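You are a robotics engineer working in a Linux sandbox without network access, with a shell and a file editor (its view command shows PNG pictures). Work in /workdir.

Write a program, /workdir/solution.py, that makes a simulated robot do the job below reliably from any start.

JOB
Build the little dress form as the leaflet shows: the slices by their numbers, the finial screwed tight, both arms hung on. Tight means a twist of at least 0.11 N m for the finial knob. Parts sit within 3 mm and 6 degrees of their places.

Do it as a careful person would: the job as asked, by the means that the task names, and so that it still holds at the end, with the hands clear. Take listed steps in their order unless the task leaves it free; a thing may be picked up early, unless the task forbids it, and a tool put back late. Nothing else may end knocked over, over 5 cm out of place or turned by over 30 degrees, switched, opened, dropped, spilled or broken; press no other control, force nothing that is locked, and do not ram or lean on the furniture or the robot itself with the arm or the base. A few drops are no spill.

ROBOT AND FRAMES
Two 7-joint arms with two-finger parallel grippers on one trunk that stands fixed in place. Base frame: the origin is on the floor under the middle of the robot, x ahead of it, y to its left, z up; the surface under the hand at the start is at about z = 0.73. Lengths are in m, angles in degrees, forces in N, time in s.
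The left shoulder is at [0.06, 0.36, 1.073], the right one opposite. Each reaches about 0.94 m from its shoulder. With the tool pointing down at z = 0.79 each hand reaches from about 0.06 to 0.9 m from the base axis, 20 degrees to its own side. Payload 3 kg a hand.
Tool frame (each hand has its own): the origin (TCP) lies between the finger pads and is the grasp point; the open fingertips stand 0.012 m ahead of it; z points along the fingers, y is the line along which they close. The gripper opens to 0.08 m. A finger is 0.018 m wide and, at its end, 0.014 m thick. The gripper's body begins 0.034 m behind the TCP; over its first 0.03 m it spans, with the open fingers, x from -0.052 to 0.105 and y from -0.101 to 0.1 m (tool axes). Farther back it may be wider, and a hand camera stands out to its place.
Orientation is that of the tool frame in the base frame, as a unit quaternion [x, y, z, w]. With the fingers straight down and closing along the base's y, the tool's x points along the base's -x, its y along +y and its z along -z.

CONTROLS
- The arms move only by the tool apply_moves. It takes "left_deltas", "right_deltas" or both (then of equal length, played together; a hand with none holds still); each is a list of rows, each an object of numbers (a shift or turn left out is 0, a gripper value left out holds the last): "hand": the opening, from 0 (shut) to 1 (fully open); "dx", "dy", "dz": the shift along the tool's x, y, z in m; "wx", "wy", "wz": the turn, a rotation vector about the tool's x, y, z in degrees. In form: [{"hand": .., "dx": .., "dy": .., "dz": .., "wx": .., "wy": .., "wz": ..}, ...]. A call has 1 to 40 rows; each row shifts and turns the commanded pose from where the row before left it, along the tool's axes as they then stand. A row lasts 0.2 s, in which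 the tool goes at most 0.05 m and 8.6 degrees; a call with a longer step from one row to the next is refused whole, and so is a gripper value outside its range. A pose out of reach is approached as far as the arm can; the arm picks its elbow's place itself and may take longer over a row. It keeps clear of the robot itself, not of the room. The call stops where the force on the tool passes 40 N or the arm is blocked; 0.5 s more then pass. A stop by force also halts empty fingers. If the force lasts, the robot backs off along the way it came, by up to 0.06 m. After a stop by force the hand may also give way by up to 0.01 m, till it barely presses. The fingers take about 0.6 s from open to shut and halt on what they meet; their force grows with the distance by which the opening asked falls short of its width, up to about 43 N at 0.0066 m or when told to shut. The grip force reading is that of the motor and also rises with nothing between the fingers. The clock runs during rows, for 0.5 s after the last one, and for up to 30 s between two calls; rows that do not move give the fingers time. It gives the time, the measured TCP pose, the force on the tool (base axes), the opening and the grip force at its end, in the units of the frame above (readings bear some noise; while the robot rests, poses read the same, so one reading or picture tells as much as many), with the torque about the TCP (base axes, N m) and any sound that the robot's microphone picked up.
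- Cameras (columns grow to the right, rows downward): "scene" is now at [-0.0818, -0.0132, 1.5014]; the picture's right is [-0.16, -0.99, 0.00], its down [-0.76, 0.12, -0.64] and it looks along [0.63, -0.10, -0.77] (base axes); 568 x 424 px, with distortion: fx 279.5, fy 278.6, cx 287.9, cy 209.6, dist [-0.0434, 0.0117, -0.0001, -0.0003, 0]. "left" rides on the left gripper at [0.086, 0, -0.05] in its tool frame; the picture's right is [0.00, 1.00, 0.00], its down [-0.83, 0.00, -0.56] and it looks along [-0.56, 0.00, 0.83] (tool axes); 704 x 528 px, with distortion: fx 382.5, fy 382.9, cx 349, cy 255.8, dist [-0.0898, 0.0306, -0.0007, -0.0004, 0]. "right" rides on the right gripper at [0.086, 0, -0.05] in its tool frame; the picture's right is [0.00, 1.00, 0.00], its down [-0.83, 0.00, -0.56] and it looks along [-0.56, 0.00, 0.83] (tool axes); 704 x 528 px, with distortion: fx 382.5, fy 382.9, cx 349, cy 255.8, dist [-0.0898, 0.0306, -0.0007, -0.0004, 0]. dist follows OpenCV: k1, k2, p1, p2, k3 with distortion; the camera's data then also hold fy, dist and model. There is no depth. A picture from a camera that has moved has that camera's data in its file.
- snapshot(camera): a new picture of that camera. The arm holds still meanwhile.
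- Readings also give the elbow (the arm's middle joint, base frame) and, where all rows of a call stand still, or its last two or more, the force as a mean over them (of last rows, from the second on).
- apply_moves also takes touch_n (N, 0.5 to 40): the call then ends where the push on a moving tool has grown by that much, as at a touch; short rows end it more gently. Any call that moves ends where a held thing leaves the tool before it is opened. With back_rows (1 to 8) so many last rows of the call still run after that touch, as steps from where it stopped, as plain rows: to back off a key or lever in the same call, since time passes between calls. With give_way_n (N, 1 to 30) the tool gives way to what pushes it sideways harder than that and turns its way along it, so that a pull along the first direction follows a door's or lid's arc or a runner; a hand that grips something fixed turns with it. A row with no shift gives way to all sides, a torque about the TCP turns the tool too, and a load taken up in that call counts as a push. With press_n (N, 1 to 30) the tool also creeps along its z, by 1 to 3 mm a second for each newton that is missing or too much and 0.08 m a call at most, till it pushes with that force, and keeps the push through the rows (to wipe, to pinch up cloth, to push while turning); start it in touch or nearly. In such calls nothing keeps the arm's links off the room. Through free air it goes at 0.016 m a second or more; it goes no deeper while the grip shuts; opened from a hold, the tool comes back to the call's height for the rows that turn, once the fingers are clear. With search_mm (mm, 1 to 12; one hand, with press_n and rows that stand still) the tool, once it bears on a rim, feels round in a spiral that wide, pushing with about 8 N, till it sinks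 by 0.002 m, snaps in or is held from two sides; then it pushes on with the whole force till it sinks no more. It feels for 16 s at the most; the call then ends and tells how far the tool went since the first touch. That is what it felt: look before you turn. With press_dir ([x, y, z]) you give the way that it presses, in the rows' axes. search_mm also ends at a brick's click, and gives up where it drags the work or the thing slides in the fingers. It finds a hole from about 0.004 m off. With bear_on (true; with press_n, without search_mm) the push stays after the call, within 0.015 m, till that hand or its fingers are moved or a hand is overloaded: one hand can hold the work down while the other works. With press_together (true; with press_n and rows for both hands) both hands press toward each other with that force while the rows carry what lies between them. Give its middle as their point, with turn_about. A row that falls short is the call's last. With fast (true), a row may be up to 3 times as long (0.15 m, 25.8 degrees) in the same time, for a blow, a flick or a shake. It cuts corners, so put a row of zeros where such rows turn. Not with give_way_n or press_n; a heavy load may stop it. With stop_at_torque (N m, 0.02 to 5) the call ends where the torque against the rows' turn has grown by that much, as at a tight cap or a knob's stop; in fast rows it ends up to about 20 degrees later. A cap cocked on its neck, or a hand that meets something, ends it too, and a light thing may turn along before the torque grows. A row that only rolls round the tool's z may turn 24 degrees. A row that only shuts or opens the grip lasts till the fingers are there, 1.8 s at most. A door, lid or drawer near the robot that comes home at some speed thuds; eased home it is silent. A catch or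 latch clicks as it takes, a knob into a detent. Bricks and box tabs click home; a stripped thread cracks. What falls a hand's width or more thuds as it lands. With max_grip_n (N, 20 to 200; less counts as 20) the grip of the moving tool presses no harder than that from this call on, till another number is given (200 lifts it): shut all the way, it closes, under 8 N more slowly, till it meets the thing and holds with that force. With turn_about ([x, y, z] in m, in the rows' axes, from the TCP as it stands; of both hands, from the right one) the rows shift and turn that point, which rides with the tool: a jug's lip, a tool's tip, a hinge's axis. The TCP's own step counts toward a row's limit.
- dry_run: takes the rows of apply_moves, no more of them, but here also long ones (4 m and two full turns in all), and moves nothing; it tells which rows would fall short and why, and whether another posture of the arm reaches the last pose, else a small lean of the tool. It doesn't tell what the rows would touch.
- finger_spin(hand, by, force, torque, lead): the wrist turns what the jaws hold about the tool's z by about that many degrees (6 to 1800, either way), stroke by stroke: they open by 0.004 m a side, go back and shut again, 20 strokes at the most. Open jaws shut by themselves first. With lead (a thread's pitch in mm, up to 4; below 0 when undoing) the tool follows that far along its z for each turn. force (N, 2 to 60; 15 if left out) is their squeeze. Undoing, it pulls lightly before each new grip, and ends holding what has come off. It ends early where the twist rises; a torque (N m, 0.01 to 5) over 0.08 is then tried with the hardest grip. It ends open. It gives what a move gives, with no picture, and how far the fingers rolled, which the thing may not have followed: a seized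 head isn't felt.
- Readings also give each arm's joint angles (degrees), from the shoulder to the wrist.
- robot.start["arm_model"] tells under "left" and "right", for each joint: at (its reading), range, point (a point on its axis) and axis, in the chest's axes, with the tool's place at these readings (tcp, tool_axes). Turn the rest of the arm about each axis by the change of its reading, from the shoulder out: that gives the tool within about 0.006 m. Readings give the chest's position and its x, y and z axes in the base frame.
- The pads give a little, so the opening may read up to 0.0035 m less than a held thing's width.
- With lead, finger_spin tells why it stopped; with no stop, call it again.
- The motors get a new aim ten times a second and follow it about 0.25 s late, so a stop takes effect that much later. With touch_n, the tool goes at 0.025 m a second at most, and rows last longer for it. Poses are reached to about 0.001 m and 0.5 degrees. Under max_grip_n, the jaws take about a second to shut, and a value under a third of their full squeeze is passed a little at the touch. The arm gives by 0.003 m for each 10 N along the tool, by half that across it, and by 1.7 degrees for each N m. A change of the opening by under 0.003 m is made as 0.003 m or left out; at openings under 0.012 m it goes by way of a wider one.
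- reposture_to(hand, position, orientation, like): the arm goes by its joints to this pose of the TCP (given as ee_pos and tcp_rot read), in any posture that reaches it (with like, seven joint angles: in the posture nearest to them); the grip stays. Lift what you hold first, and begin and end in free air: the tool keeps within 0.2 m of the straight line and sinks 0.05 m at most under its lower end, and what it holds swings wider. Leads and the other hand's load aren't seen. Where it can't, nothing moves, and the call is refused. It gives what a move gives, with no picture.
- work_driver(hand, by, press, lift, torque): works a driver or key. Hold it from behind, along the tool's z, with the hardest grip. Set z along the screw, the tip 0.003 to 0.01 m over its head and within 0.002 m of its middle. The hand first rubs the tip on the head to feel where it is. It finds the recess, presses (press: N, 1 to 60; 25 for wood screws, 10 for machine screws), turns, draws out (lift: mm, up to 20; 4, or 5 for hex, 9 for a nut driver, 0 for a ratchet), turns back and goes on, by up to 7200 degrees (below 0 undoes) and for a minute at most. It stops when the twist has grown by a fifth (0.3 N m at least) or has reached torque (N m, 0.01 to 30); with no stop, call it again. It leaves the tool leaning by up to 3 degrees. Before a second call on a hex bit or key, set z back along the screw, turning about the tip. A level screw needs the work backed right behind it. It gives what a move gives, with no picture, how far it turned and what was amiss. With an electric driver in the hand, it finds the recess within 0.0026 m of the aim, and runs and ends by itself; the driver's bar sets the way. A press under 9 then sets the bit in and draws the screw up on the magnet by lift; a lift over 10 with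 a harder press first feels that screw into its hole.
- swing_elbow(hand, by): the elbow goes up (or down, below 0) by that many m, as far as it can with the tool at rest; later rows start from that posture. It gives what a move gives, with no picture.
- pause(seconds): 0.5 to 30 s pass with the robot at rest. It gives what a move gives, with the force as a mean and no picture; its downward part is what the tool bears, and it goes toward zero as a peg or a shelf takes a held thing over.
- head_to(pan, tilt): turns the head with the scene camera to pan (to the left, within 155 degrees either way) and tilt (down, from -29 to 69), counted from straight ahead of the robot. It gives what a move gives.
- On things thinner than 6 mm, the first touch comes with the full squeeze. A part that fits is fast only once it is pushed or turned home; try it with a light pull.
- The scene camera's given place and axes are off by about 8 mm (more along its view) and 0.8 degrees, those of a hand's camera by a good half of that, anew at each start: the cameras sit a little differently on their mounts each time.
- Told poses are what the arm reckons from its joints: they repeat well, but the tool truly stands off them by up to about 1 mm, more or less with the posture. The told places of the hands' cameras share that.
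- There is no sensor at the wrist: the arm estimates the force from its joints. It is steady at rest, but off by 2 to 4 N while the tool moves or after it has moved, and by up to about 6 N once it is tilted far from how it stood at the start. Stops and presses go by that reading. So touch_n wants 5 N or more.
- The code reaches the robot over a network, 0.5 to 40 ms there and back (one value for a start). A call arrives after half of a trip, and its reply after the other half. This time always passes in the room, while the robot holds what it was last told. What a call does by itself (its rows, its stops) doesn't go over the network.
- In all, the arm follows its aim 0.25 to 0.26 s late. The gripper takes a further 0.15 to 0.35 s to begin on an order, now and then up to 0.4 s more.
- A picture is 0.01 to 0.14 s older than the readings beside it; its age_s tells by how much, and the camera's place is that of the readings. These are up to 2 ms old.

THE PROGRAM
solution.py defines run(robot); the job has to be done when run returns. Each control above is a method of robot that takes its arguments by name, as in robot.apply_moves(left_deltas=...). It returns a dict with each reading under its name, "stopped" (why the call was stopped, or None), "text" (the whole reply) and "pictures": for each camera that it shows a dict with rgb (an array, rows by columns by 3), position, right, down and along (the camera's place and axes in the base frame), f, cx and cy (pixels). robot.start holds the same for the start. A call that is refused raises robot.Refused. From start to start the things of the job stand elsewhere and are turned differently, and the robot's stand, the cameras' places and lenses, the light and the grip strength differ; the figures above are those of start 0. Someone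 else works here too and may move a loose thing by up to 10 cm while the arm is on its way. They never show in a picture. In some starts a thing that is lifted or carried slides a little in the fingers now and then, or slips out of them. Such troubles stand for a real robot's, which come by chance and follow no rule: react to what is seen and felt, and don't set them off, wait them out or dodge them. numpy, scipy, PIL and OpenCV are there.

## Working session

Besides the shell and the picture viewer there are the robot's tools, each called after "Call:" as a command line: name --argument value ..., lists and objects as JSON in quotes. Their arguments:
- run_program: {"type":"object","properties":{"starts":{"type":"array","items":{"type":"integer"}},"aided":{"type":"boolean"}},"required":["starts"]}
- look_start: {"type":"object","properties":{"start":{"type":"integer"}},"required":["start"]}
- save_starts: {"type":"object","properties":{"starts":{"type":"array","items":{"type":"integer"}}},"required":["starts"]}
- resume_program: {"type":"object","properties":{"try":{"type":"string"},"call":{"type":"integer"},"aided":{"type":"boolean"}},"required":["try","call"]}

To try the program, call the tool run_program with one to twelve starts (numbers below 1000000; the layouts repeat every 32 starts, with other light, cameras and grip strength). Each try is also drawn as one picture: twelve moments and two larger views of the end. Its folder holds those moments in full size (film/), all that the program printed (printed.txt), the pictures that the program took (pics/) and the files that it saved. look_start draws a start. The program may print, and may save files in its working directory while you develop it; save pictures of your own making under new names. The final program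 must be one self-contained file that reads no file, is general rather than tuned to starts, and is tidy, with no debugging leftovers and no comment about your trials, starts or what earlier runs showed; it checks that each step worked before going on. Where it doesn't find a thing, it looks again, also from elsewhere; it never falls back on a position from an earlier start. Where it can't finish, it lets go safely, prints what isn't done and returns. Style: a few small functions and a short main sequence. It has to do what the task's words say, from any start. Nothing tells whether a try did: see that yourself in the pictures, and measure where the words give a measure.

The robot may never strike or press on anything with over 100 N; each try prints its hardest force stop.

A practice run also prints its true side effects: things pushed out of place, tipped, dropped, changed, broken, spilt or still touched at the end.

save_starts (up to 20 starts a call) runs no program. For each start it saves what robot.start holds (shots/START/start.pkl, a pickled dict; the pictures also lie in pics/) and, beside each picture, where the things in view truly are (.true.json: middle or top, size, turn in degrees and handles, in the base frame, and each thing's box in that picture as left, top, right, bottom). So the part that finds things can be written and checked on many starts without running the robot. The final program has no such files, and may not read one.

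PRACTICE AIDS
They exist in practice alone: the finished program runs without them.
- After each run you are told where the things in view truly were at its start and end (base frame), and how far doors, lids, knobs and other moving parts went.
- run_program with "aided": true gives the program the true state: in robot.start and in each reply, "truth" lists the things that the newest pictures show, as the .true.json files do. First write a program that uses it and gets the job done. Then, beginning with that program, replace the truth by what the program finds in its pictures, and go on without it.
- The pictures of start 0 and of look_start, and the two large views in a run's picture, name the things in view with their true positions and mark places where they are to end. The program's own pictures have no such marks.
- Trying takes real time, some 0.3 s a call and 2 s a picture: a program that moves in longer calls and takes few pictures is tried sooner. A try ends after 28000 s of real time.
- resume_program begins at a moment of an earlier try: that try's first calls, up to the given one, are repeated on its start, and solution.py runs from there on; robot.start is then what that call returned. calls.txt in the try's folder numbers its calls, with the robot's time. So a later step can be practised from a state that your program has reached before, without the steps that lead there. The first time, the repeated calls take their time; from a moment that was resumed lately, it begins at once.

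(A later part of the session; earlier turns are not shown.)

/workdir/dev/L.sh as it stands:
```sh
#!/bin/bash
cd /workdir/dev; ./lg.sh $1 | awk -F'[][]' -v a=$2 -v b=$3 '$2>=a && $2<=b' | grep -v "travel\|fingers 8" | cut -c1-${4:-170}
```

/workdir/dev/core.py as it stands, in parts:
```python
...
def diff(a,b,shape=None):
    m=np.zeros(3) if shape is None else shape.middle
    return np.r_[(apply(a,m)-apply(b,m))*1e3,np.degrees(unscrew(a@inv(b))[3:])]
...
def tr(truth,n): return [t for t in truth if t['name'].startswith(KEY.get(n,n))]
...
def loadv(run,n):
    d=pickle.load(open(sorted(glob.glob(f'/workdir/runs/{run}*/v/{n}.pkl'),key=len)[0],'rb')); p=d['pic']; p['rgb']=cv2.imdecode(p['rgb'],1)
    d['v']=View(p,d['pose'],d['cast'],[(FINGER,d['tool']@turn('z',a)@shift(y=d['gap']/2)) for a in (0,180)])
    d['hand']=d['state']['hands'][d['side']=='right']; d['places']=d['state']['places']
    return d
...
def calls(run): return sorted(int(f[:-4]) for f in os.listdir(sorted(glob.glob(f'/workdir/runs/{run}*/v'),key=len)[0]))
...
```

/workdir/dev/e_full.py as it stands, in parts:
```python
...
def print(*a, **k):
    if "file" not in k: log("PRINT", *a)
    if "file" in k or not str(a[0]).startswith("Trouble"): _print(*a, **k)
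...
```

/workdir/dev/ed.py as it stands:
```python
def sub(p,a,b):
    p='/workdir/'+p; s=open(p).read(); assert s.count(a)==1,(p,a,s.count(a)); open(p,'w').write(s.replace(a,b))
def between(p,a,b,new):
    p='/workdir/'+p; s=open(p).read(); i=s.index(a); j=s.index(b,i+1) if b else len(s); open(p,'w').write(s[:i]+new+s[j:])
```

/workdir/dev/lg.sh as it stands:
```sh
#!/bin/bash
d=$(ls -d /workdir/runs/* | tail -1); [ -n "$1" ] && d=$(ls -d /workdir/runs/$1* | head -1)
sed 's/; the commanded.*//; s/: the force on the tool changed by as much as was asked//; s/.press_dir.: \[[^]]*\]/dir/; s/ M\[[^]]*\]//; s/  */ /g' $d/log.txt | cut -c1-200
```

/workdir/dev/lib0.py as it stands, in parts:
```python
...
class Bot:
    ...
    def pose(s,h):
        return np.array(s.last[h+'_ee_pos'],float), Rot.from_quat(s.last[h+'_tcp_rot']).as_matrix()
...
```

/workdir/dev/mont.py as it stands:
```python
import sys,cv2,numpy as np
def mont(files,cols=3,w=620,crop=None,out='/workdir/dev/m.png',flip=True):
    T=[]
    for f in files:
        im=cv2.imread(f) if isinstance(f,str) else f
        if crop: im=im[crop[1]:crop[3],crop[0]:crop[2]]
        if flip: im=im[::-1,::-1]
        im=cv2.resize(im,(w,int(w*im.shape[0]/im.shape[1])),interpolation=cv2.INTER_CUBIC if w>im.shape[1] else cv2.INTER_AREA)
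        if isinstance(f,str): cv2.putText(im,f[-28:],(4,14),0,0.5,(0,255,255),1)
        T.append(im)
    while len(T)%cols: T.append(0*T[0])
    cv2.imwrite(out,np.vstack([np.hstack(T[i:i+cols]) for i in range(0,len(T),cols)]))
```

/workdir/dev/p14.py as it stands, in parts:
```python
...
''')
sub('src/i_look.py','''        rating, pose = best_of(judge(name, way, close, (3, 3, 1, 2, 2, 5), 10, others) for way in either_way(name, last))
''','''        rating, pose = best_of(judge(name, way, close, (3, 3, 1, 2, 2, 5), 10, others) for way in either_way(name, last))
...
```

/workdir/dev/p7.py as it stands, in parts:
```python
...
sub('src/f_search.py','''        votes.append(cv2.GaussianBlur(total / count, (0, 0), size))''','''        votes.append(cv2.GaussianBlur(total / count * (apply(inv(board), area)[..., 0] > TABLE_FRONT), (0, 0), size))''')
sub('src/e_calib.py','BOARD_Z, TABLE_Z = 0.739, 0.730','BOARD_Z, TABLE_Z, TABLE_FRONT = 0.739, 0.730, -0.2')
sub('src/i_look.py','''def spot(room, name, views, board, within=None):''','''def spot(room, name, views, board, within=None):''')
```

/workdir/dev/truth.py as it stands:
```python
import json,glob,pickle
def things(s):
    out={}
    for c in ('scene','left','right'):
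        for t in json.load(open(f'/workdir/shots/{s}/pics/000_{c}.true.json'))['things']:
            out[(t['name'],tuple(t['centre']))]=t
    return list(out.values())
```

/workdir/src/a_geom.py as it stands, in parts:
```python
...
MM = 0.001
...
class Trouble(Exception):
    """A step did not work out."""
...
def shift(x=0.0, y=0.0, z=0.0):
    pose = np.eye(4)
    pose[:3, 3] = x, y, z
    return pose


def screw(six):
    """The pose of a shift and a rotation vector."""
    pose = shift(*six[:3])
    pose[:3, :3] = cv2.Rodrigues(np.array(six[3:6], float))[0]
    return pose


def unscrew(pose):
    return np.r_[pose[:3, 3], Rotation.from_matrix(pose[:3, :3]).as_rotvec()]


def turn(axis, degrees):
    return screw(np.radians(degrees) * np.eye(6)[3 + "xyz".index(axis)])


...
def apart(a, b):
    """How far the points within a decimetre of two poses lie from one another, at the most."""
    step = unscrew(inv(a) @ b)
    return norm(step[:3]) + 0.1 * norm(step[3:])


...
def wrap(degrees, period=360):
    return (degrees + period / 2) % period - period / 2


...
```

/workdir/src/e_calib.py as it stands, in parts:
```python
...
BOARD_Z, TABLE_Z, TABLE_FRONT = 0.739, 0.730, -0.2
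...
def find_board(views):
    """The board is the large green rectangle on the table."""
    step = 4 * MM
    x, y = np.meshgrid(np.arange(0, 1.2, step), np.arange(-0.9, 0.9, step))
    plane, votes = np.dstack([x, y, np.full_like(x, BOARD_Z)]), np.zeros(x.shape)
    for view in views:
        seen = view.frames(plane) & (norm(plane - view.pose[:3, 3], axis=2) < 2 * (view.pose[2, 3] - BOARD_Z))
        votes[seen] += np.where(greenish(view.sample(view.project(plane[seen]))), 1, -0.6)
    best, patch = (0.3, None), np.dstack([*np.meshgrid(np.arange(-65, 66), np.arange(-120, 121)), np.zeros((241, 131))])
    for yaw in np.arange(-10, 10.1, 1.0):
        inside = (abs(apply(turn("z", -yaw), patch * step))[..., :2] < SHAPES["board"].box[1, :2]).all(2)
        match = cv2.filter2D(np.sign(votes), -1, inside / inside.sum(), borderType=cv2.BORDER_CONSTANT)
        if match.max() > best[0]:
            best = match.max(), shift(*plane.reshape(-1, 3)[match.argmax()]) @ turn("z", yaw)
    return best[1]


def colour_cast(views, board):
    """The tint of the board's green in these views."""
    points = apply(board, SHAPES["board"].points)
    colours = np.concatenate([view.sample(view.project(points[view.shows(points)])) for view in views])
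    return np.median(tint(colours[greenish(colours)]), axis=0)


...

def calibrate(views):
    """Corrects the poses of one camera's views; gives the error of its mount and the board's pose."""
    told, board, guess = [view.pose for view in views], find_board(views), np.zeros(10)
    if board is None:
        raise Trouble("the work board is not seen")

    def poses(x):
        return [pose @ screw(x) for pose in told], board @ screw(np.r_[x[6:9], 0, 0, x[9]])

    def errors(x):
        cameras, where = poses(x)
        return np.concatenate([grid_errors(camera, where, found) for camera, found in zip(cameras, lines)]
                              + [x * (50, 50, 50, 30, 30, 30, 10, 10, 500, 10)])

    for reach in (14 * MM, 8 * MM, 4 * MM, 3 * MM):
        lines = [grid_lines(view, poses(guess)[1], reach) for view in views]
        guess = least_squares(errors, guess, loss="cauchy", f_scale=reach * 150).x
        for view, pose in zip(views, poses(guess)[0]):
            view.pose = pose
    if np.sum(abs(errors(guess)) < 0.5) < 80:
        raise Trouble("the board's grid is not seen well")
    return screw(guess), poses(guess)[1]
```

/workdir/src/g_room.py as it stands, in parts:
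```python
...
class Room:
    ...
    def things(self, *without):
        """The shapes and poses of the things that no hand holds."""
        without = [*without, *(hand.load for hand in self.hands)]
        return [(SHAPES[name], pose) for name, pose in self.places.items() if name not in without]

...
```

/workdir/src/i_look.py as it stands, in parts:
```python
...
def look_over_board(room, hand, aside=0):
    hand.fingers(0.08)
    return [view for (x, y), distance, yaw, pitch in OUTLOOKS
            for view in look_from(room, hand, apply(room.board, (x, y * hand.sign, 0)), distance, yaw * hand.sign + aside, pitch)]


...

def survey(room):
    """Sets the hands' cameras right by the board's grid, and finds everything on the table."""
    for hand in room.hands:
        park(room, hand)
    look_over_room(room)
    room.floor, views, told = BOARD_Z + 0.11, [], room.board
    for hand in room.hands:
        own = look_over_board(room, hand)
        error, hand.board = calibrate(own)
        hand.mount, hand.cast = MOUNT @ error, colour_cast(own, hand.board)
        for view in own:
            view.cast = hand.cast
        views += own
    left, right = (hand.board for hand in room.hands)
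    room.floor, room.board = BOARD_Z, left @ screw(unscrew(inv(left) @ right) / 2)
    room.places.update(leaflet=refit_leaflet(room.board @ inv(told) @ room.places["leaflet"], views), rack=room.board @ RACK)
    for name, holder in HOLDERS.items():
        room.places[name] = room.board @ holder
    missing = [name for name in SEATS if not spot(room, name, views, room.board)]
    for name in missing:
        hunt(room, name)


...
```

View /workdir/dev/m.png

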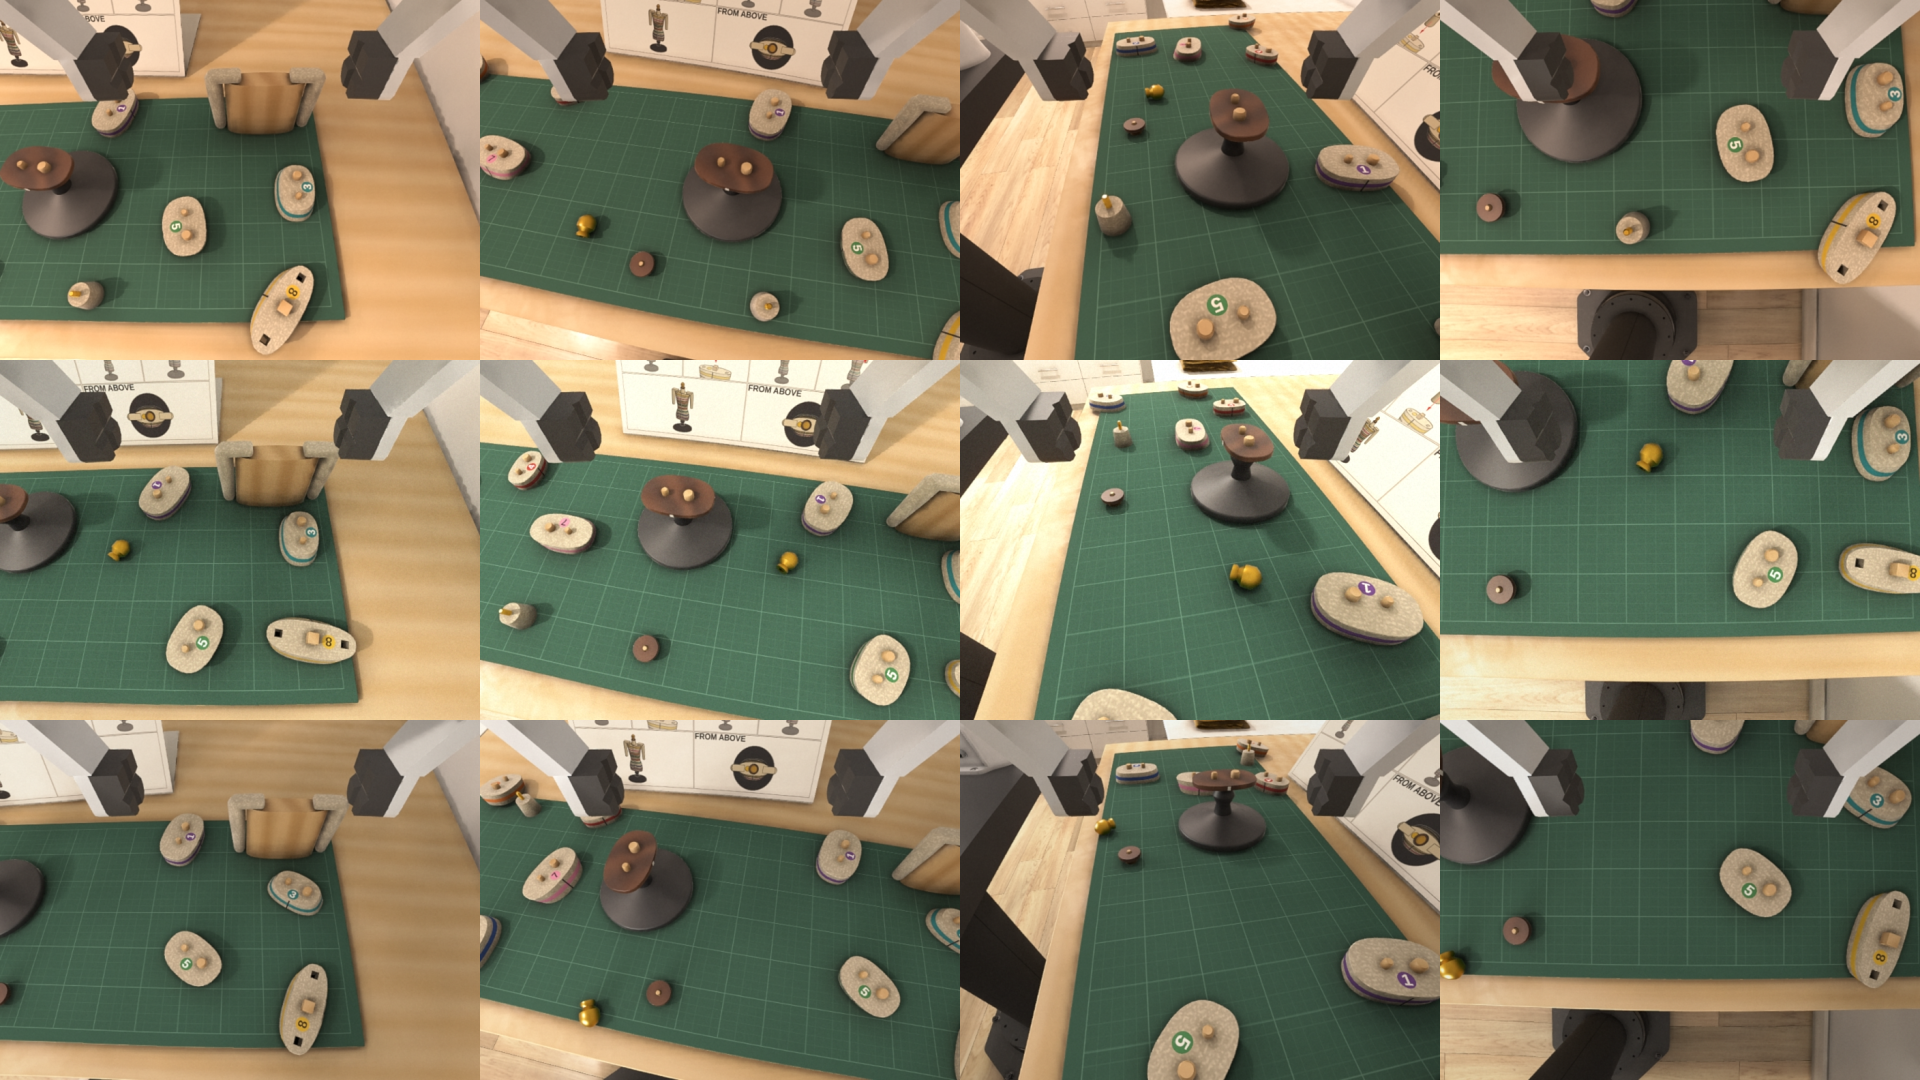

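```bash
cd /workdir/dev; cat > p20.py <<'E'
from ed import *
sub('src/e_calib.py','''def calibrate(views):
    """Corrects the poses of one camera's views; gives the error of its mount and the board's pose."""
    told, board, guess = [view.pose for view in views], find_board(views), np.zeros(10)
    if board is None:
        raise Trouble("the work board is not seen")
''','''def calibrate(views, board):
    """Corrects the poses of one camera's views; gives the error of its mount and the board's exact pose."""
    told, guess = [view.pose for view in views], np.zeros(10)
''')
sub('src/e_calib.py','''    best, patch = (0.3, None), np.dstack([*np.meshgrid(np.arange(-65, 66), np.arange(-120, 121)), np.zeros((241, 131))])
''','''    best, patch = (0.3, None), np.dstack([*np.meshgrid(np.arange(-65, 66), np.arange(-120, 121)), np.zeros((241, 131))])
    green = np.sign(votes).clip(-0.4, 1)
''')
sub('src/e_calib.py','cv2.filter2D(np.sign(votes), -1','cv2.filter2D(green, -1')
between('src/i_look.py','    room.floor, views, told = BOARD_Z + 0.11','    room.places.update(leaflet=','''    room.floor, told = BOARD_Z + 0.11, room.board
    views = set_cameras_right(room)
    room.floor = BOARD_Z
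''')
sub('src/i_look.py','''def survey(room):
    """Sets the hands' cameras right by the board's grid, and finds everything on the table."""
''','''def set_cameras_right(room):
    """Corrects the hands' cameras by the board's grid; gives their pictures of it."""
    views = [look_over_board(room, hand) for hand in room.hands]
    board = find_board(sum(views, []))
    if board is None:
        raise Trouble("the work board is not seen")
    for hand, own in zip(room.hands, views):
        error, hand.board = calibrate(own, board)
        hand.mount, hand.cast = hand.mount @ error, colour_cast(own, hand.board)
        for view in own:
            view.cast = hand.cast
    left, right = (hand.board for hand in room.hands)
    if apart(left, right) > 6 * MM:
        raise Trouble("the hands' cameras do not agree")
    room.board = left @ screw(unscrew(inv(left) @ right) / 2)
    return sum(views, [])


def survey(room):
    """Finds everything on the table."""
''')
E
python3 p20.py; sed -n '/^def survey/,/^def aloft/p' ../src/i_look.py
cat > t54.py <<'E'
from t15 import *
for d in sorted(glob.glob('/workdir/runs/03[0-9]_start*')):
    s=int(d.split('start')[-1]); run=os.path.basename(d)
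    if not os.path.isdir(d+'/v'): continue
    C=calls(run); D=[x for x in (loadv(run,n) for n in C[:12]) if x['hand']['cast'] is None]
    if len(D)<6: continue
    b=tr(things(s%32),'board')[0]; B=shift(*b['centre'][:2],BOARD_Z)@turn('z',wrap(b['yaw'],90))
    F=find_board([x['v'] for x in D]); o=[diff(F,B)[[0,1,5]].round()]
    for side in ('left','right'):
        V=[x['v'] for x in D if x['side']==side]; o.append(diff(find_board(V),B)[[0,1,5]].round()); o.append(diff(calibrate(V,F)[1],B)[[0,1,5]].round(1))
    print(run,len(D),*o,flush=True)
E
python3 t54.py
```

```text
def survey(room):
    """Finds everything on the table."""
    for hand in room.hands:
        park(room, hand)
    look_over_room(room)
    room.floor, told = BOARD_Z + 0.11, room.board
    views = set_cameras_right(room)
    room.floor = BOARD_Z
    room.places.update(leaflet=refit_leaflet(room.board @ inv(told) @ room.places["leaflet"], views), rack=room.board @ RACK)
    for name, holder in HOLDERS.items():
        room.places[name] = room.board @ holder
    missing = [name for name in SEATS if not spot(room, name, views, room.board)]
    for name in missing:
        hunt(room, name)


def aloft(pose):
030_start1 10 [-6. -4. -0.] [-10. -12.  -0.] [-0.8 -0.8  0.1] [-10.   0.  -0.] [-0.9 -0.6  0.2]
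030_start16 10 [-1.  2.  0.] [-1.  2.  0.] [ 0.3  0.1 -0.1] [-1.  6. -1.] [-0.5 -0.1 -0. ]
030_start4 10 [ 5.  6. -0.] [ 5. 10.  1.] [-0.  -0.4  0.4] [ 5. -2. -0.] [-0.1 -1.5  0.3]
030_start8 10 [-1. -2.  0.] [-5. -2.  0.] [-0.3 -0.7 -0. ] [-5. 10.  1.] [ 0.5 -0.6 -0. ]
031_start0 10 [ 1. -2.  1.] [-3.  2.  0.] [-1.1  0.3  0. ] [ 1. -6.  0.] [-0.1  0.1  0. ]
034_start0 10 [ 1. -2.  1.] [-3.  2.  0.] [-0.8  0.4  0.1] [ 1. -6.  0.] [ 0.2 -0.2 -0. ]
035_start0 10 [ 1. -2.  1.] [-3.  2.  0.] [-1.3  0.2 -0. ] [ 1. -6.  0.] [-0.  -0.1  0. ]
036_start0 10 [ 1. -2.  1.] [-3.  2.  0.] [-1.1  0.5  0. ] [ 1. -6.  0.] [ 0.1 -0.3 -0. ]
036_start25 10 [ 1. -1. -0.] [-3. -1. -0.] [-0.1  0.2  0.3] [ 1.  3. -0.] [-0.  -0.2  0.3]
036_start8 10 [-5. -2.  0.] [-5. -2.  0.] [-0.  -0.6  0. ] [-5. 10.  1.] [ 0.5 -0.4  0. ]
036_start9 10 [ 3. -4.  0.] [-1. -8. -1.] [1.3 0.4 0.1] [ 3. -4.  0.] [-0.2  0.1  0. ]
037_start0 10 [ 1. -2.  1.] [-3.  2.  0.] [-1.2  0.3 -0. ] [ 1. -6.  0.] [ 0.1 -0.3 -0. ]
037_start10 10 [ 0.  0. -0.] [ 0.  0. -0.] [-1.1 -0.6  0.1] [-8. -4.  1.] [-0.5  0.2  0.1]
037_start2 10 [-1.  2.  0.] [-1.  2.  0.] [-0.3  0.2 -0. ] [-9.  2.  0.] [-0.5  0.2 -0. ]
037_start25 10 [ 1. -1. -0.] [-3. -1. -0.] [-0.2 -0.   0.2] [ 1.  3. -0.] [-0.  -0.1  0.3]
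037_start3 10 [1. 0. 0.] [-3.  4.  0.] [ 0.3  0.2 -0. ] [ 5. -4.  0.] [0.3 0.3 0. ]
037_start6 10 [-3.  4. -1.] [-3. -4. -1.] [ 0.4  0.7 -0.4] [-11.   8.   0.] [ 0.6  0.5 -0.5]
039_start11 10 [-2.  5. -0.] [-2.  1. -0.] [0.4 0.1 0. ] [-2.  5. -0.] [-0.8  0.1 -0. ]
039_start12 10 [-3.  1. -0.] [-7.  1. -0.] [-1.3 -0.7  0.1] [-3.  1. -0.] [-0.8 -0.   0.2]
039_start13 10 [-4. -1.  0.] [-8. -1.  0.] [-0.3 -0.3  0.2] [-4. -1.  0.] [-0.5 -0.3  0.2]
039_start14 10 [  2. -12.  -0.] [ -6. -12.  -0.] [-0.2 -0.5 -0.3] [ 2. -4. -0.] [-0.7 -0.6 -0.3]
039_start15 10 [3. 4. 1.] [-1.  8.  0.] [-0.1 -0.4  0.2] [ 3. -8.  0.] [-0.1 -0.9  0.1]
039_start5 10 [3. 2. 0.] [3. 6. 0.] [-0.4 -0.1 -0.1] [ 3. -2.  0.] [-0.4  0.6 -0.1]
039_start6 10 [-3.  4. -1.] [-3. -4. -1.] [ 0.2  0.6 -0.5] [-11.   8.   0.] [ 0.2  0.6 -0.4]
039_start7 10 [-1. -2. -0.] [-1. -6. -0.] [-0.5  0.2 -0.1] [-5. -2. -0.] [-0.4 -1.5 -0.2]
```

```bash
cd /workdir/dev; sed -i 's/for reach in (14 \* MM, 8 \* MM, 4 \* MM, 3 \* MM):/for reach in np.array([22, 14, 8, 4, 3]) * MM:/' ../src/e_calib.py; cat > t55.py <<'E'
from t15 import *
rng=np.random.default_rng(0)
for d in sorted(glob.glob('/workdir/runs/039_start*')):
    s=int(d.split('start')[-1]); run=os.path.basename(d)
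    C=calls(run); D=[x for x in (loadv(run,n) for n in C[:12]) if x['hand']['cast'] is None]
    b=tr(things(s%32),'board')[0]; B=shift(*b['centre'][:2],BOARD_Z)@turn('z',wrap(b['yaw'],90)); o=[]
    for side in ('left','right'):
      for k in range(3):
        V=[copy.copy(x['v']) for x in D if x['side']==side]; F=B@shift(*rng.choice([-.014,.014],2))@turn('z',rng.uniform(-.7,.7))
        try: o.append(diff(calibrate(V,F)[1],B)[[0,1]].round(1))
        except Trouble: o.append('T')
    print(run,*o,flush=True)
E
python3 t55.py; ./L.sh 039_start6 150 300
```

```text
039_start11 [0.4 0.1] [0.4 0.1] [0.4 0.1] [-0.8  0.1] [-0.8  0.1] [-0.8  0.1]
039_start12 [-1.4 -0.7] [-1.4 -0.7] [-1.3 -0.7] [-0.8 -0. ] [-0.8 -0. ] [-0.8 -0. ]
039_start13 [-0.3 -0.3] [-0.3 -0.3] [-0.3 -0.3] [-0.5 -0.3] [-0.5 -0.3] [-0.5 -0.3]
039_start14 [-0.2 -0.5] [-0.2 -0.5] [-0.2 -0.5] [-0.7 -0.6] [-0.7 -0.6] [-0.7 -0.6]
039_start15 [-0.1 -0.4] [-0.1 -0.4] [-0.1 -0.4] [-0.1 -0.9] [-0.1 -0.9] [-0.1 -0.9]
039_start5 [-0.4 -0.1] [-0.4 -0.1] [-0.4 -0.1] [-0.4  0.6] [-0.4  0.6] [-0.4  0.6]
039_start6 [0.2 0.6] [0.2 0.6] [0.2 0.6] [0.2 0.6] [0.2 0.6] [0.2 0.6]
039_start7 [-0.5  0.2] [-0.5  0.2] [-0.5  0.2] [-0.4 -1.5] [-0.4 -1.5] [-0.4 -1.5]
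[153] judge belly 0.53 [ 0.07 0.09 0.05 0.07 -0.05 -0.03] T [ 0.2 0. -0.2] yaw -0.0 tilt 0.4/0
[153] refit belly 0.53 s 0.887 [ 0.13 0.08 0.1 0.08 -0.1 -0.05] T [ 0.3 -0. -0.1] yaw -0.0 tilt 0.4/0
[153] hold [-0.2 0.06 0.08 0.04 0.31 0.12]
[153] judge hip 0.73 [-0.31 0.41 -0.88 0. -0.01 0.58] T [0.7 0.6 0.2] yaw -0.1 tilt 0.0/0
[154] move r {} err [-0.2 -0.55 0.24 0.13 -0.21 -0.05] F[1.5 0.2 3.5] gap 32.4/23
[156] judge belly 0.52 [ 0.01 0.07 0.01 0.03 -0.02 -0.14] T [0.2 0.2 0. ] yaw -0.3 tilt 0.4/0
[156] refit belly 0.52 s 0.888 [ 0.02 0.06 0.02 0.07 -0.03 -0.23] T [0.2 0.2 0. ] yaw -0.4 tilt 0.4/0
[156] hold [-0.2 0.09 0.07 0.07 0.33 0.26]
[157] move r {} err [-0.1 -0.48 0.34 0.16 -0.22 -0.19] F[1.6 0.3 3.5] gap 32.4/23
[158] move r {'touch_n': 6} err [ 0.1 -0.38 0.94 0.04 -0.22 -0.19] F[ 0. -1.5 3.3] gap 32.4/24
[159] fingers 40 {} F[-0.7 -0.7 0.5] gap 39.3/0
[160] move r {'touch_n': 7} err [ 0.1 -0.18 0.74 0.04 -0.22 -0.19] F[-0.3 -2.3 4.4] gap 39.3/0
[161] move r {} err [ 0.1 -0.08 -0.36 0.04 -0.22 -0.19] F[-1.9 -2.5 2.6] gap 39.3/0
[161] HEIGHT [ 0.1 -0.1 -0.4]
[162] fingers 52 {} F[-1.9 -2.5 2.6] gap 51.3/0
[163] move r {} err [-0. -0.48 -0.16 0.04 -0.22 -0.19] F[-0.5 0.1 1.7] gap 51.3/0
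[166] refit belly 0.53 s 1.000 [ 0.15 0.33 -0.43 -0.02 -0.94 0.97] T [ 0.3 -0.1 -0.2] yaw -0.1 tilt 0.9/0
[166] SEATED belly True
[166] MARK done real 542
[166] STEP ['mounting the waist'] t 265
[166] TAKE waist left w44 tilt -0 cost 0.51
[172] judge waist 0.69 [-0.12 0.25 -0.61 -0.28 0.43 -0.19] T [0.3 0.6 0.3] yaw -0.3 tilt 0.4/0
[172] judge waist 0.35 [-0.07 0.38 -0.83 1.1 0.69 -1.7 ] T [0.3 0.7 0.1] yaw 178.1 tilt 1.0/0
[173] fingers 58 {} F[-1.1 0. -0.2] gap 58.2/0
[174] move l {} err [-0.18 0.58 0.68 -0.14 0.09 -0.14] F[-1. -0.5 -0.4] gap 58.2/0
[175] move l {'touch_n': 8} err [-1.08 0.28 0.48 -0.14 0.09 -0.14] F[0.6 0.2 0.8] gap 58.2/0
[176] fingers 0 {'max_grip_n': 30} F[-0.1 0.1 2.9] gap 39.3/25
[177] move l {} err [-0.08 0.78 0.38 -0.14 0.09 -0.14] F[-0.4 -0.6 -1.2] gap 39.3/24
[179] judge waist 0.61 [-0.44 0.73 0.11 -0.27 0.39 -0.38] T [-0.3 0.8 0.8] yaw -0.7 tilt 0.7/0
[179] refit waist 0.63 s 0.905 [-0.75 0.68 0.32 -0.25 0.61 -0.37] T [-0.6 0.7 1. ] yaw -0.7 tilt 0.8/0
[179] hold [-0.62 0.27 0.77 0.17 0.34 0.25]
[183] judge waist 0.56 [ 0.06 0.1 0.08 0.09 -0.02 -0.05] T [ 0.2 -0.4 0.9] yaw -0.2 tilt 0.7/0
[183] refit waist 0.56 s 0.909 [ 0.06 0.3 0.21 0.18 -0.07 -0.08] T [ 0.2 -0.2 1. ] yaw -0.3 tilt 0.8/0
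[183] hold [-0.51 0.29 0.69 0.16 0.43 0.29]
[183] judge belly 0.60 [ 0.45 -0.13 0.52 0.01 -0. 0.75] T [ 0.6 -0.5 0.7] yaw -0.4 tilt 0.0/0
[184] move l {} err [-0.27 0.64 0.01 -0.12 0.23 0.11] F[-1.5 -0.5 0.2] gap 39.3/24
[186] judge waist 0.55 [ 0.01 -0.01 0.02 -0.02 0.01 -0.12] T [0.5 0.2 0.4] yaw -0.4 tilt 0.1/1
[186] refit waist 0.55 s 0.911 [ 0.01 -0.01 0.02 -0.03 0.01 -0.15] T [0.5 0.2 0.4] yaw -0.4 tilt 0.1/1
[186] hold [-0.52 0.27 0.68 0.16 0.41 0.41]
[187] move l {} err [-0.19 0.53 0.22 -0.14 0.23 -0.02] F[-1.4 -0.4 0.2] gap 39.3/25
[188] move l {'touch_n': 6} err [-0.19 0.63 0.52 -0.14 0.23 -0.02] F[-0.4 0.5 0.8] gap 39.6/26
[189] fingers 46 {} F[-1.4 0.8 0.4] gap 45.3/0
[190] apply_moves stopped in row 6 (left hand)
[190] move l {'touch_n': 7} err [-1.19 0.53 3.12 -0.06 0.31 -0.02] F[-2. 0.5 1.5] gap 45.3/0
[191] move l {} err [-0.1 0.2 -0.6 -0.08 -0.08 0. ] F[-1.8 0.2 -1. ] gap 45.3/0
[191] HEIGHT [-1.3 0.7 2.5]
[192] fingers 58 {} F[-4.9 0.5 1.5] gap 57.9/0
[193] move l {} err [ 0.91 0.23 -0.28 -0.14 0.23 -0.02] F[-0.7 -0.2 -2.3] gap 58.5/0
[196] refit waist 0.13 s 1.000 [-0.01 9.37 -6.76 -3.8 -1.21 0.42] T [-18.3 12. -50.1] yaw -4.0 tilt 4.0/1
[199] refit waist 0.40 s 1.000 [ -0.94 0.73 -26.25 -1.62 -5.01 -0.07] T [ 51.8 -21.6 -128.5] yaw -94.5 tilt 5.3/17
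[202] refit waist 0.52 s 1.000 [ -0.26 -0.21 -22.18 -0.03 -3.75 3.5 ] T [ 27.5 -50.6 -124.5] yaw -52.9 tilt 3.7/17
[202] SEATED waist False
[202] PRINT Trouble: the waist did not go into its place
[204] HUNT waist
[213] judge waist 0.47 [-0.6 1.03 -1.8 -0.57 -1.82 -2.11] T [ 93.9 -423.6 -382.3] yaw -98.0 tilt 5.6/2
[213] judge waist 0.19 [-1.54 -0.45 -1.7 -0.88 -1.38 -1.63] T [ 92.9 -425. -382.2] yaw 82.5 tilt 5.2/2
[213] refit waist 0.51 s 1.000 [ -0.51 -0.97 -3.57 -11.28 3.43 1.34] T [ 94. -425.6 -384. ] yaw -94.2 tilt 11.1/2
[213] TAKE waist left w44 tilt -4 cost 1.92
[216] reposture_to heard: thud
[219] judge waist 0.59 [-0.3 0.21 -0.12 0.34 -0.21 -1.5 ] T [ -52.3 -221.3 101.8] yaw -42.7 tilt 10.8/87
[219] judge waist 0.02 [-0.44 -0.13 -0.18 0.83 -0.22 -1.62] T [ -52.5 -221.7 101.8] yaw 137.1 tilt 10.3/87
[220] fingers 58 {} F[-0.1 0.1 -0.6] gap 58.2/0
[221] move l {} err [ 0.32 -0.31 0.04 0.23 0.18 0.09] F[ 0.1 0.3 -0.3] gap 58.2/0
[222] move l {'touch_n': 8} err [-0.18 -0.41 0.14 0.23 0.01 0.09] F[-1.2 -0.4 1.1] gap 58.2/0
[223] fingers 0 {'max_grip_n': 30} F[-1.1 -0.4 0.9] gap 46.8/32
[224] move l {} err [ 0.32 0.29 -0.16 0.23 0.01 0.01] F[-0.3 0.5 -1.6] gap 47.4/34
[226] judge waist 0.11 [-0.04 0.04 0.11 0.11 0.29 -1.46] T [ -52.2 -220.6 146.3] yaw -44.1 tilt 10.7/87
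[226] refit waist 0.10 s 0.977 [ 0.6 3.7 9.42 -1.64 -13.24 0.34] T [ -51.5 -216.9 155.6] yaw -45.1 tilt 18.3/87
[226] hold [ 0.54 -0.13 0.41 -0.01 -0.23 0.01]
[226] PRINT Trouble: the waist is not in the fingers
[227] fingers 0 {} F[-0.3 0.4 -1.6] gap 47.4/34
[227] PUT [0.55 0.16 0.74] left w44 tilt 7 cost 1.96
[231] judge waist 0.12 [-0.14 0.43 0.05 -0.5 0.25 -0.43] T [ 23.4 -33.9 37. ] yaw 47.6 tilt 0.4/87
[231] refit waist 0.08 s 0.991 [ 0.82 -0.33 3.01 -4.42 -2.73 3. ] T [ 24.3 -34.7 40. ] yaw 51.1 tilt 5.3/87
[231] hold [ 0.54 -0.13 0.41 -0.01 -0.23 0.01]
[232] move l {} err [ 0.88 0.11 1.44 0.13 -0.35 -0.02] F[0.5 0. 3.9] gap 47.1/32
[233] apply_moves stopped in row 2 (left hand)
[233] move l {'touch_n': 6} err [ 0.18 -0.09 22.14 0.24 -0.35 -0.03] F[ 0.2 0.5 -0.3] gap 47.1/33
[234] fingers 58 {} F[ 0. 0.4 -0.2] gap 57.9/0
[235] move l {} err [-0.02 0.41 -0.26 -0.33 0.22 0.01] F[-0.2 0.5 -2.1] gap 57.9/0
[247] judge belly 0.15 [-1.1 -2.73 -2.7 1.67 -0.7 -5.27] T [ -63.5 -181.2 98. ] yaw -84.6 tilt 1.8/50
[247] refit belly 0.14 s 1.000 [ -0.18 -2.39 -23.95 -4.83 -2.06 30.82] T [ -79.6 -203.7 81. ] yaw -141.7 tilt 173.8/50
[247] search belly 0.14 T [ -79.6 -203.7 81. ] yaw -141.7 tilt 173.8/50
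[247] HUNT waist
[255] judge waist 0.03 [-0.09 -0.31 -0.44 0.15 -0.91 -3.6 ] T [ 31.6 -44.1 -8.2] yaw 48.4 tilt 0.9/87
[255] judge waist 0.03 [-0.97 -0.91 -1.06 -0.12 -1.07 -0.94] T [ 30.7 -44.7 -8.8] yaw -128.9 tilt 1.1/87
[255] search waist 0.51 T [ 0.4 0.5 -0. ] yaw -0.0 tilt 86.7/87
[255] TAKE waist left w38 tilt 37 cost 4.78
[261] judge waist 0.75 [-0.18 -0.6 0.86 0.13 -0.27 0.07] T [ 0.2 -0.1 0.8] yaw 0.0 tilt 87.0/87
[261] judge waist 0.64 [-0.18 -0.57 1.39 -0.3 -0.48 0.06] T [ 0.2 -0. 1.4] yaw -180.0 tilt 86.9/87
[262] fingers 52 {} F[-0.7 -0.7 0.6] gap 53.1/0
[263] move l {} err [-0.44 -0.36 -0.36 -0.09 -0.16 -0.11] F[ 0.1 -0.1 0.4] gap 53.1/0
[264] apply_moves stopped in row 2 (left hand)
[264] move l {'touch_n': 8} err [-0.24 -0.26 37.04 -0.09 -0.16 -0.11] F[ 0. -0.1 0.1] gap 53.1/0
[265] move l {} err [ 0.16 0.24 0.14 0.19 0.16 -0.09] F[ 0.2 -0.3 -1.4] gap 53.1/0
[265] PRINT Trouble: the fingers met something
[277] judge belly 0.15 [-1.09 -2.55 -2.97 1.38 -0.64 -5.86] T [ -64.5 -185.1 98.7] yaw -86.2 tilt 1.5/46
[277] search belly 0.09 T [-135.7 -259.1 102.4] yaw 101.0 tilt 174.4/46
[277] HUNT waist
[286] judge waist 0.48 [ 0.24 2.8 -0.3 -1.11 -0.59 11.25] T [ 0.4 -0.3 0.5] yaw -1.7 tilt 86.6/87
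[286] judge waist 0.42 [ 0.16 2.91 0.13 -0.79 -0.61 10.95] T [ 0.3 -0.2 1. ] yaw 178.0 tilt 86.8/87
[286] search waist 0.58 T [0.6 0.3 0.2] yaw -0.3 tilt 87.5/87
[286] TAKE waist left w38 tilt 37 cost 4.78
[292] judge waist 0.73 [-0.14 -0.93 0.64 -0.28 0.22 -0.01] T [ 0.4 -0.6 0.9] yaw -0.3 tilt 87.1/87
[292] judge waist 0.64 [-0.12 -0.85 1.11 -0.45 -0.12 -0.01] T [ 0.5 -0.5 1.4] yaw 179.6 tilt 87.2/87
[293] fingers 52 {} F[ 0.1 -1.5 -0.8] gap 51.0/0
[294] move l {} err [-0.23 0.19 0.22 0.2 -0.06 0.09] F[ 0.5 -0.9 -1.2] gap 51.0/0
[295] apply_moves stopped in row 2 (left hand)
[295] move l {'touch_n': 8} err [ 0.07 -0.31 36.42 0.2 -0.06 0.09] F[ 0. 0.9 -1.2] gap 51.0/0
[296] move l {} err [-0.13 0.09 0.02 -0.37 -0.05 0.14] F[ 1. 0.2 -2.4] gap 51.0/0
[296] PRINT Trouble: the fingers met something
```

```bash
cd /workdir/dev; cat > pv.py <<'E'
from core import *
ims=[]
for a in sys.argv[2:]:
    d=loadv(sys.argv[1],int(a)); im=np.ascontiguousarray(d['v'].rgb[...,::-1]).astype(np.uint8); cv2.putText(im,a+' '+d['side'],(8,30),0,1,(255,255,255),2); ims.append(im)
mont(ims,min(3,len(ims)),600)
E
python3 -c "
from core import *
print(calls('039_start6')[18:50])"; python3 pv.py 039_start6 183 186 196 199 202 219
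```

```text
[95, 105, 110, 117, 122, 125, 135, 142, 149, 153, 156, 166, 172, 179, 183, 186, 196, 199, 202, 210, 213, 219, 226, 231, 244, 247, 252, 255, 261, 274, 277, 282]
```

View /workdir/dev/m.png

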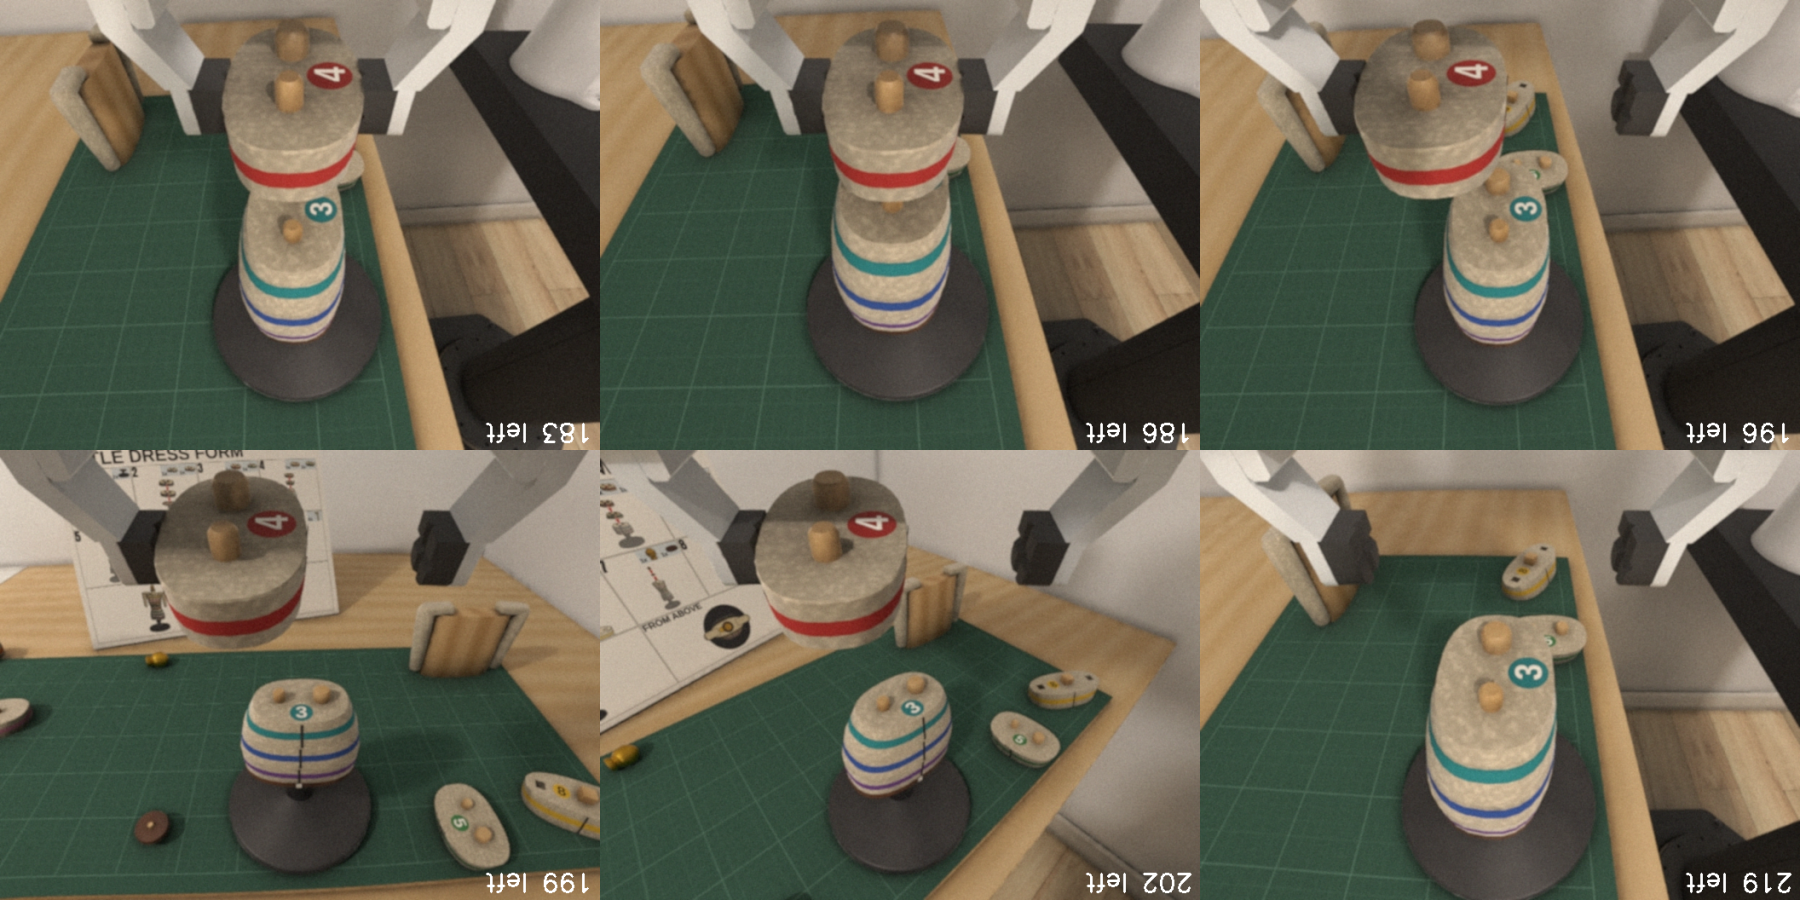

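```bash
cd /workdir/dev; for d in /workdir/runs/03[0-9]*; do grep -B12 "SEATED.*False" $d/log.txt | grep -q . && { echo "== $d"; grep "HEIGHT\|SEATED" $d/log.txt | grep -B1 False; }; done; grep -h -A1 "HEIGHT" /workdir/runs/03[5-9]*/log.txt | grep HEIGHT | wc -l; ./L.sh 039_start11 196 275 | grep -v "judge\|hold"
```

```text
== /workdir/runs/030_start1
[410] SEATED finial True
[434] SEATED finial False
== /workdir/runs/030_start16
[264] HEIGHT [-0.1  0.6  6.5]
[275] SEATED bust False
== /workdir/runs/030_start8
[84] HEIGHT [-0.1  1.   6.1]
[95] SEATED hem False
== /workdir/runs/037_start2
[528] HEIGHT [-2.   1.9  9.6]
[535] SEATED second arm False
[570] HEIGHT [-1.7  3.4  6.4]
[580] SEATED second arm False
== /workdir/runs/037_start6
[501] HEIGHT [-1.3 -3.1  8.1]
[508] SEATED first arm False
== /workdir/runs/039_start11
[246] HEIGHT [-0.5  0.1  6.6]
[251] SEATED rib False
== /workdir/runs/039_start14
[280] HEIGHT [-0.1 -0.3  5.4]
[291] SEATED shoulder False
== /workdir/runs/039_start6
[191] HEIGHT [-1.3  0.7  2.5]
[202] SEATED waist False
153
[197] fingers 66 {} F[-0.4 -1.7 0.1] gap 66.0/0
[198] move l {} err [ 0.39 -0.02 -0.01 0.24 0.1 -0.07] F[ 0.3 -0.3 1.5] gap 66.0/0
[199] move l {'touch_n': 8} err [-0.21 0.08 0.69 0.24 0.1 -0.07] F[-0.1 -0.8 1.7] gap 66.0/0
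[200] fingers 0 {'max_grip_n': 30} F[ 0.9 -2.3 1.5] gap 44.9/23
[201] move l {} err [ 0.39 0.08 0.69 0.11 -0.01 -0.07] F[0.9 0.2 1.2] gap 44.9/24
[203] refit midriff 0.55 s 0.895 [-0.08 -0.23 0.19 0.16 0.76 -0.03] T [0.8 0.1 0.9] yaw -0.1 tilt 0.5/0
[208] refit midriff 0.44 s 0.888 [0.29 0.31 0.18 0.42 0.01 0.04] T [1.3 1. 0.8] yaw -0.5 tilt 1.3/0
[209] move l {} err [ 0.08 0.05 -0.12 0.23 -0.02 -0.22] F[-0.5 -1. 0.9] gap 44.9/24
[211] refit midriff 0.40 s 0.896 [-0.3 -0.07 -0.12 0.32 0.41 -0.14] T [0.3 0.9 1.4] yaw -0.5 tilt 0.9/0
[212] move l {} err [-0. 0.09 -0.03 -0.11 0.13 -0.21] F[ 0. -1.2 -2.1] gap 44.9/24
[213] apply_moves stopped in row 10 (left hand)
[213] move l {'touch_n': 6} err [-0.5 0.39 1.27 -0.11 0.13 -0.21] F[ 1.1 -1.7 -0.5] gap 44.9/24
[214] fingers 54 {} F[ 0.7 -1.6 -0.4] gap 54.1/0
[215] move l {'touch_n': 7} err [-0.1 0.09 0.17 -0.11 0.13 -0.21] F[-0.1 -1.2 1. ] gap 54.1/0
[216] move l {} err [-0.1 0.19 -0.13 -0.11 0.13 -0.21] F[-2.2 -1. 1.3] gap 54.1/0
[216] HEIGHT [-0.1 0.2 -0.1]
[217] fingers 66 {} F[-2.2 -0.9 1.2] gap 66.0/0
[218] move l {} err [ 0.1 -0.11 0.17 -0.11 0.13 -0.21] F[ 0. -0.8 0.1] gap 66.0/0
[221] refit midriff 0.62 s 1.000 [ 0.79 0.07 -0.14 -0.18 -0.26 -1.15] T [1.3 1.1 0.8] yaw -0.4 tilt 0.3/0
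[221] SEATED midriff True
[221] MARK done real 570
[221] STEP ['mounting the rib'] t 333
[221] TAKE rib left w38 tilt -0 cost 0.21
[228] fingers 52 {} F[0.1 0.4 0.7] gap 52.0/0
[229] move l {} err [ 0.11 -0.4 0.01 -0.05 -0.17 0.04] F[ 0.6 -0.2 0.5] gap 52.0/0
[230] move l {'touch_n': 8} err [-0.09 -0.6 0.01 -0.05 -0.17 0.04] F[-0.7 -2. -0.3] gap 52.0/0
[231] fingers 0 {'max_grip_n': 30} F[-0.8 -1.9 -0.3] gap 33.0/24
[232] move l {} err [-0.69 -0.1 0.11 -0.05 -0.17 0.04] F[ 0.7 -0.5 -0.7] gap 33.0/24
[234] refit rib 0.48 s 0.905 [ 0.11 0.04 -0.03 0.05 -0.22 0.33] T [0.7 1.1 0.5] yaw 0.4 tilt 0.8/0
[238] refit rib 0.60 s 0.905 [-0.18 0.13 0.16 0.25 0.06 0.1 ] T [1. 0.6 1. ] yaw -0.0 tilt 0.3/0
[239] move l {} err [ 0.03 -0.28 0.35 0.06 -0.19 0.29] F[-1.1 -0.5 -0.4] gap 33.0/24
[241] refit rib 0.59 s 0.903 [-0.17 -0.01 0.04 -0.06 0.24 -0.15] T [0.4 0.6 1.4] yaw -0.0 tilt 0.1/0
[242] move l {} err [ 0.04 -0.26 0.36 -0.06 0.01 0.24] F[-1. -0.5 -0.4] gap 33.0/24
[243] apply_moves stopped in row 9 (left hand)
[243] move l {'touch_n': 6} err [ 0.04 0.04 2.46 -0.06 0.01 0.24] F[ 0.6 -0.2 1.4] gap 33.0/24
[244] fingers 40 {} F[0.6 0. 1.9] gap 40.1/0
[245] apply_moves stopped in row 6 (left hand)
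[245] move l {'touch_n': 7} err [ 0.34 0.54 7.56 0.09 0.03 -0.34] F[-0.4 0.1 3.4] gap 40.1/1
[246] move l {} err [-0.8 -0.4 -1. -0. -0. -0. ] F[-1.9 -0.8 2.2] gap 40.1/0
[246] HEIGHT [-0.5 0.1 6.6]
[247] fingers 52 {} F[-2.2 -1. 1.6] gap 51.0/0
[248] move l {} err [-1.16 -0.46 -1.54 0.1 0.03 0.24] F[ 0.9 -1. 1.9] gap 51.0/0
[251] refit rib 0.64 s 1.000 [ 3.5 -8.18 5.3 14.34 5.77 -0.7 ] T [0.9 0.7 0.8] yaw 0.3 tilt 15.5/15
[251] SEATED rib False
[251] PRINT Trouble: the rib did not go into its place
[253] HUNT rib
[267] TAKE rib right w38 tilt -15 cost 0.42
[273] fingers 52 {} F[-0.3 -1.5 0.5] gap 52.0/0
[274] move r {} err [ 0.36 -0.17 -0.23 0.04 -0.31 0.05] F[0.7 1. 2.1] gap 52.0/0
[275] move r {'touch_n': 8} err [-0.04 -0.07 0.27 0.04 -0.31 0.05] F[ 1.6 -0.2 1.3] gap 52.0/0
```

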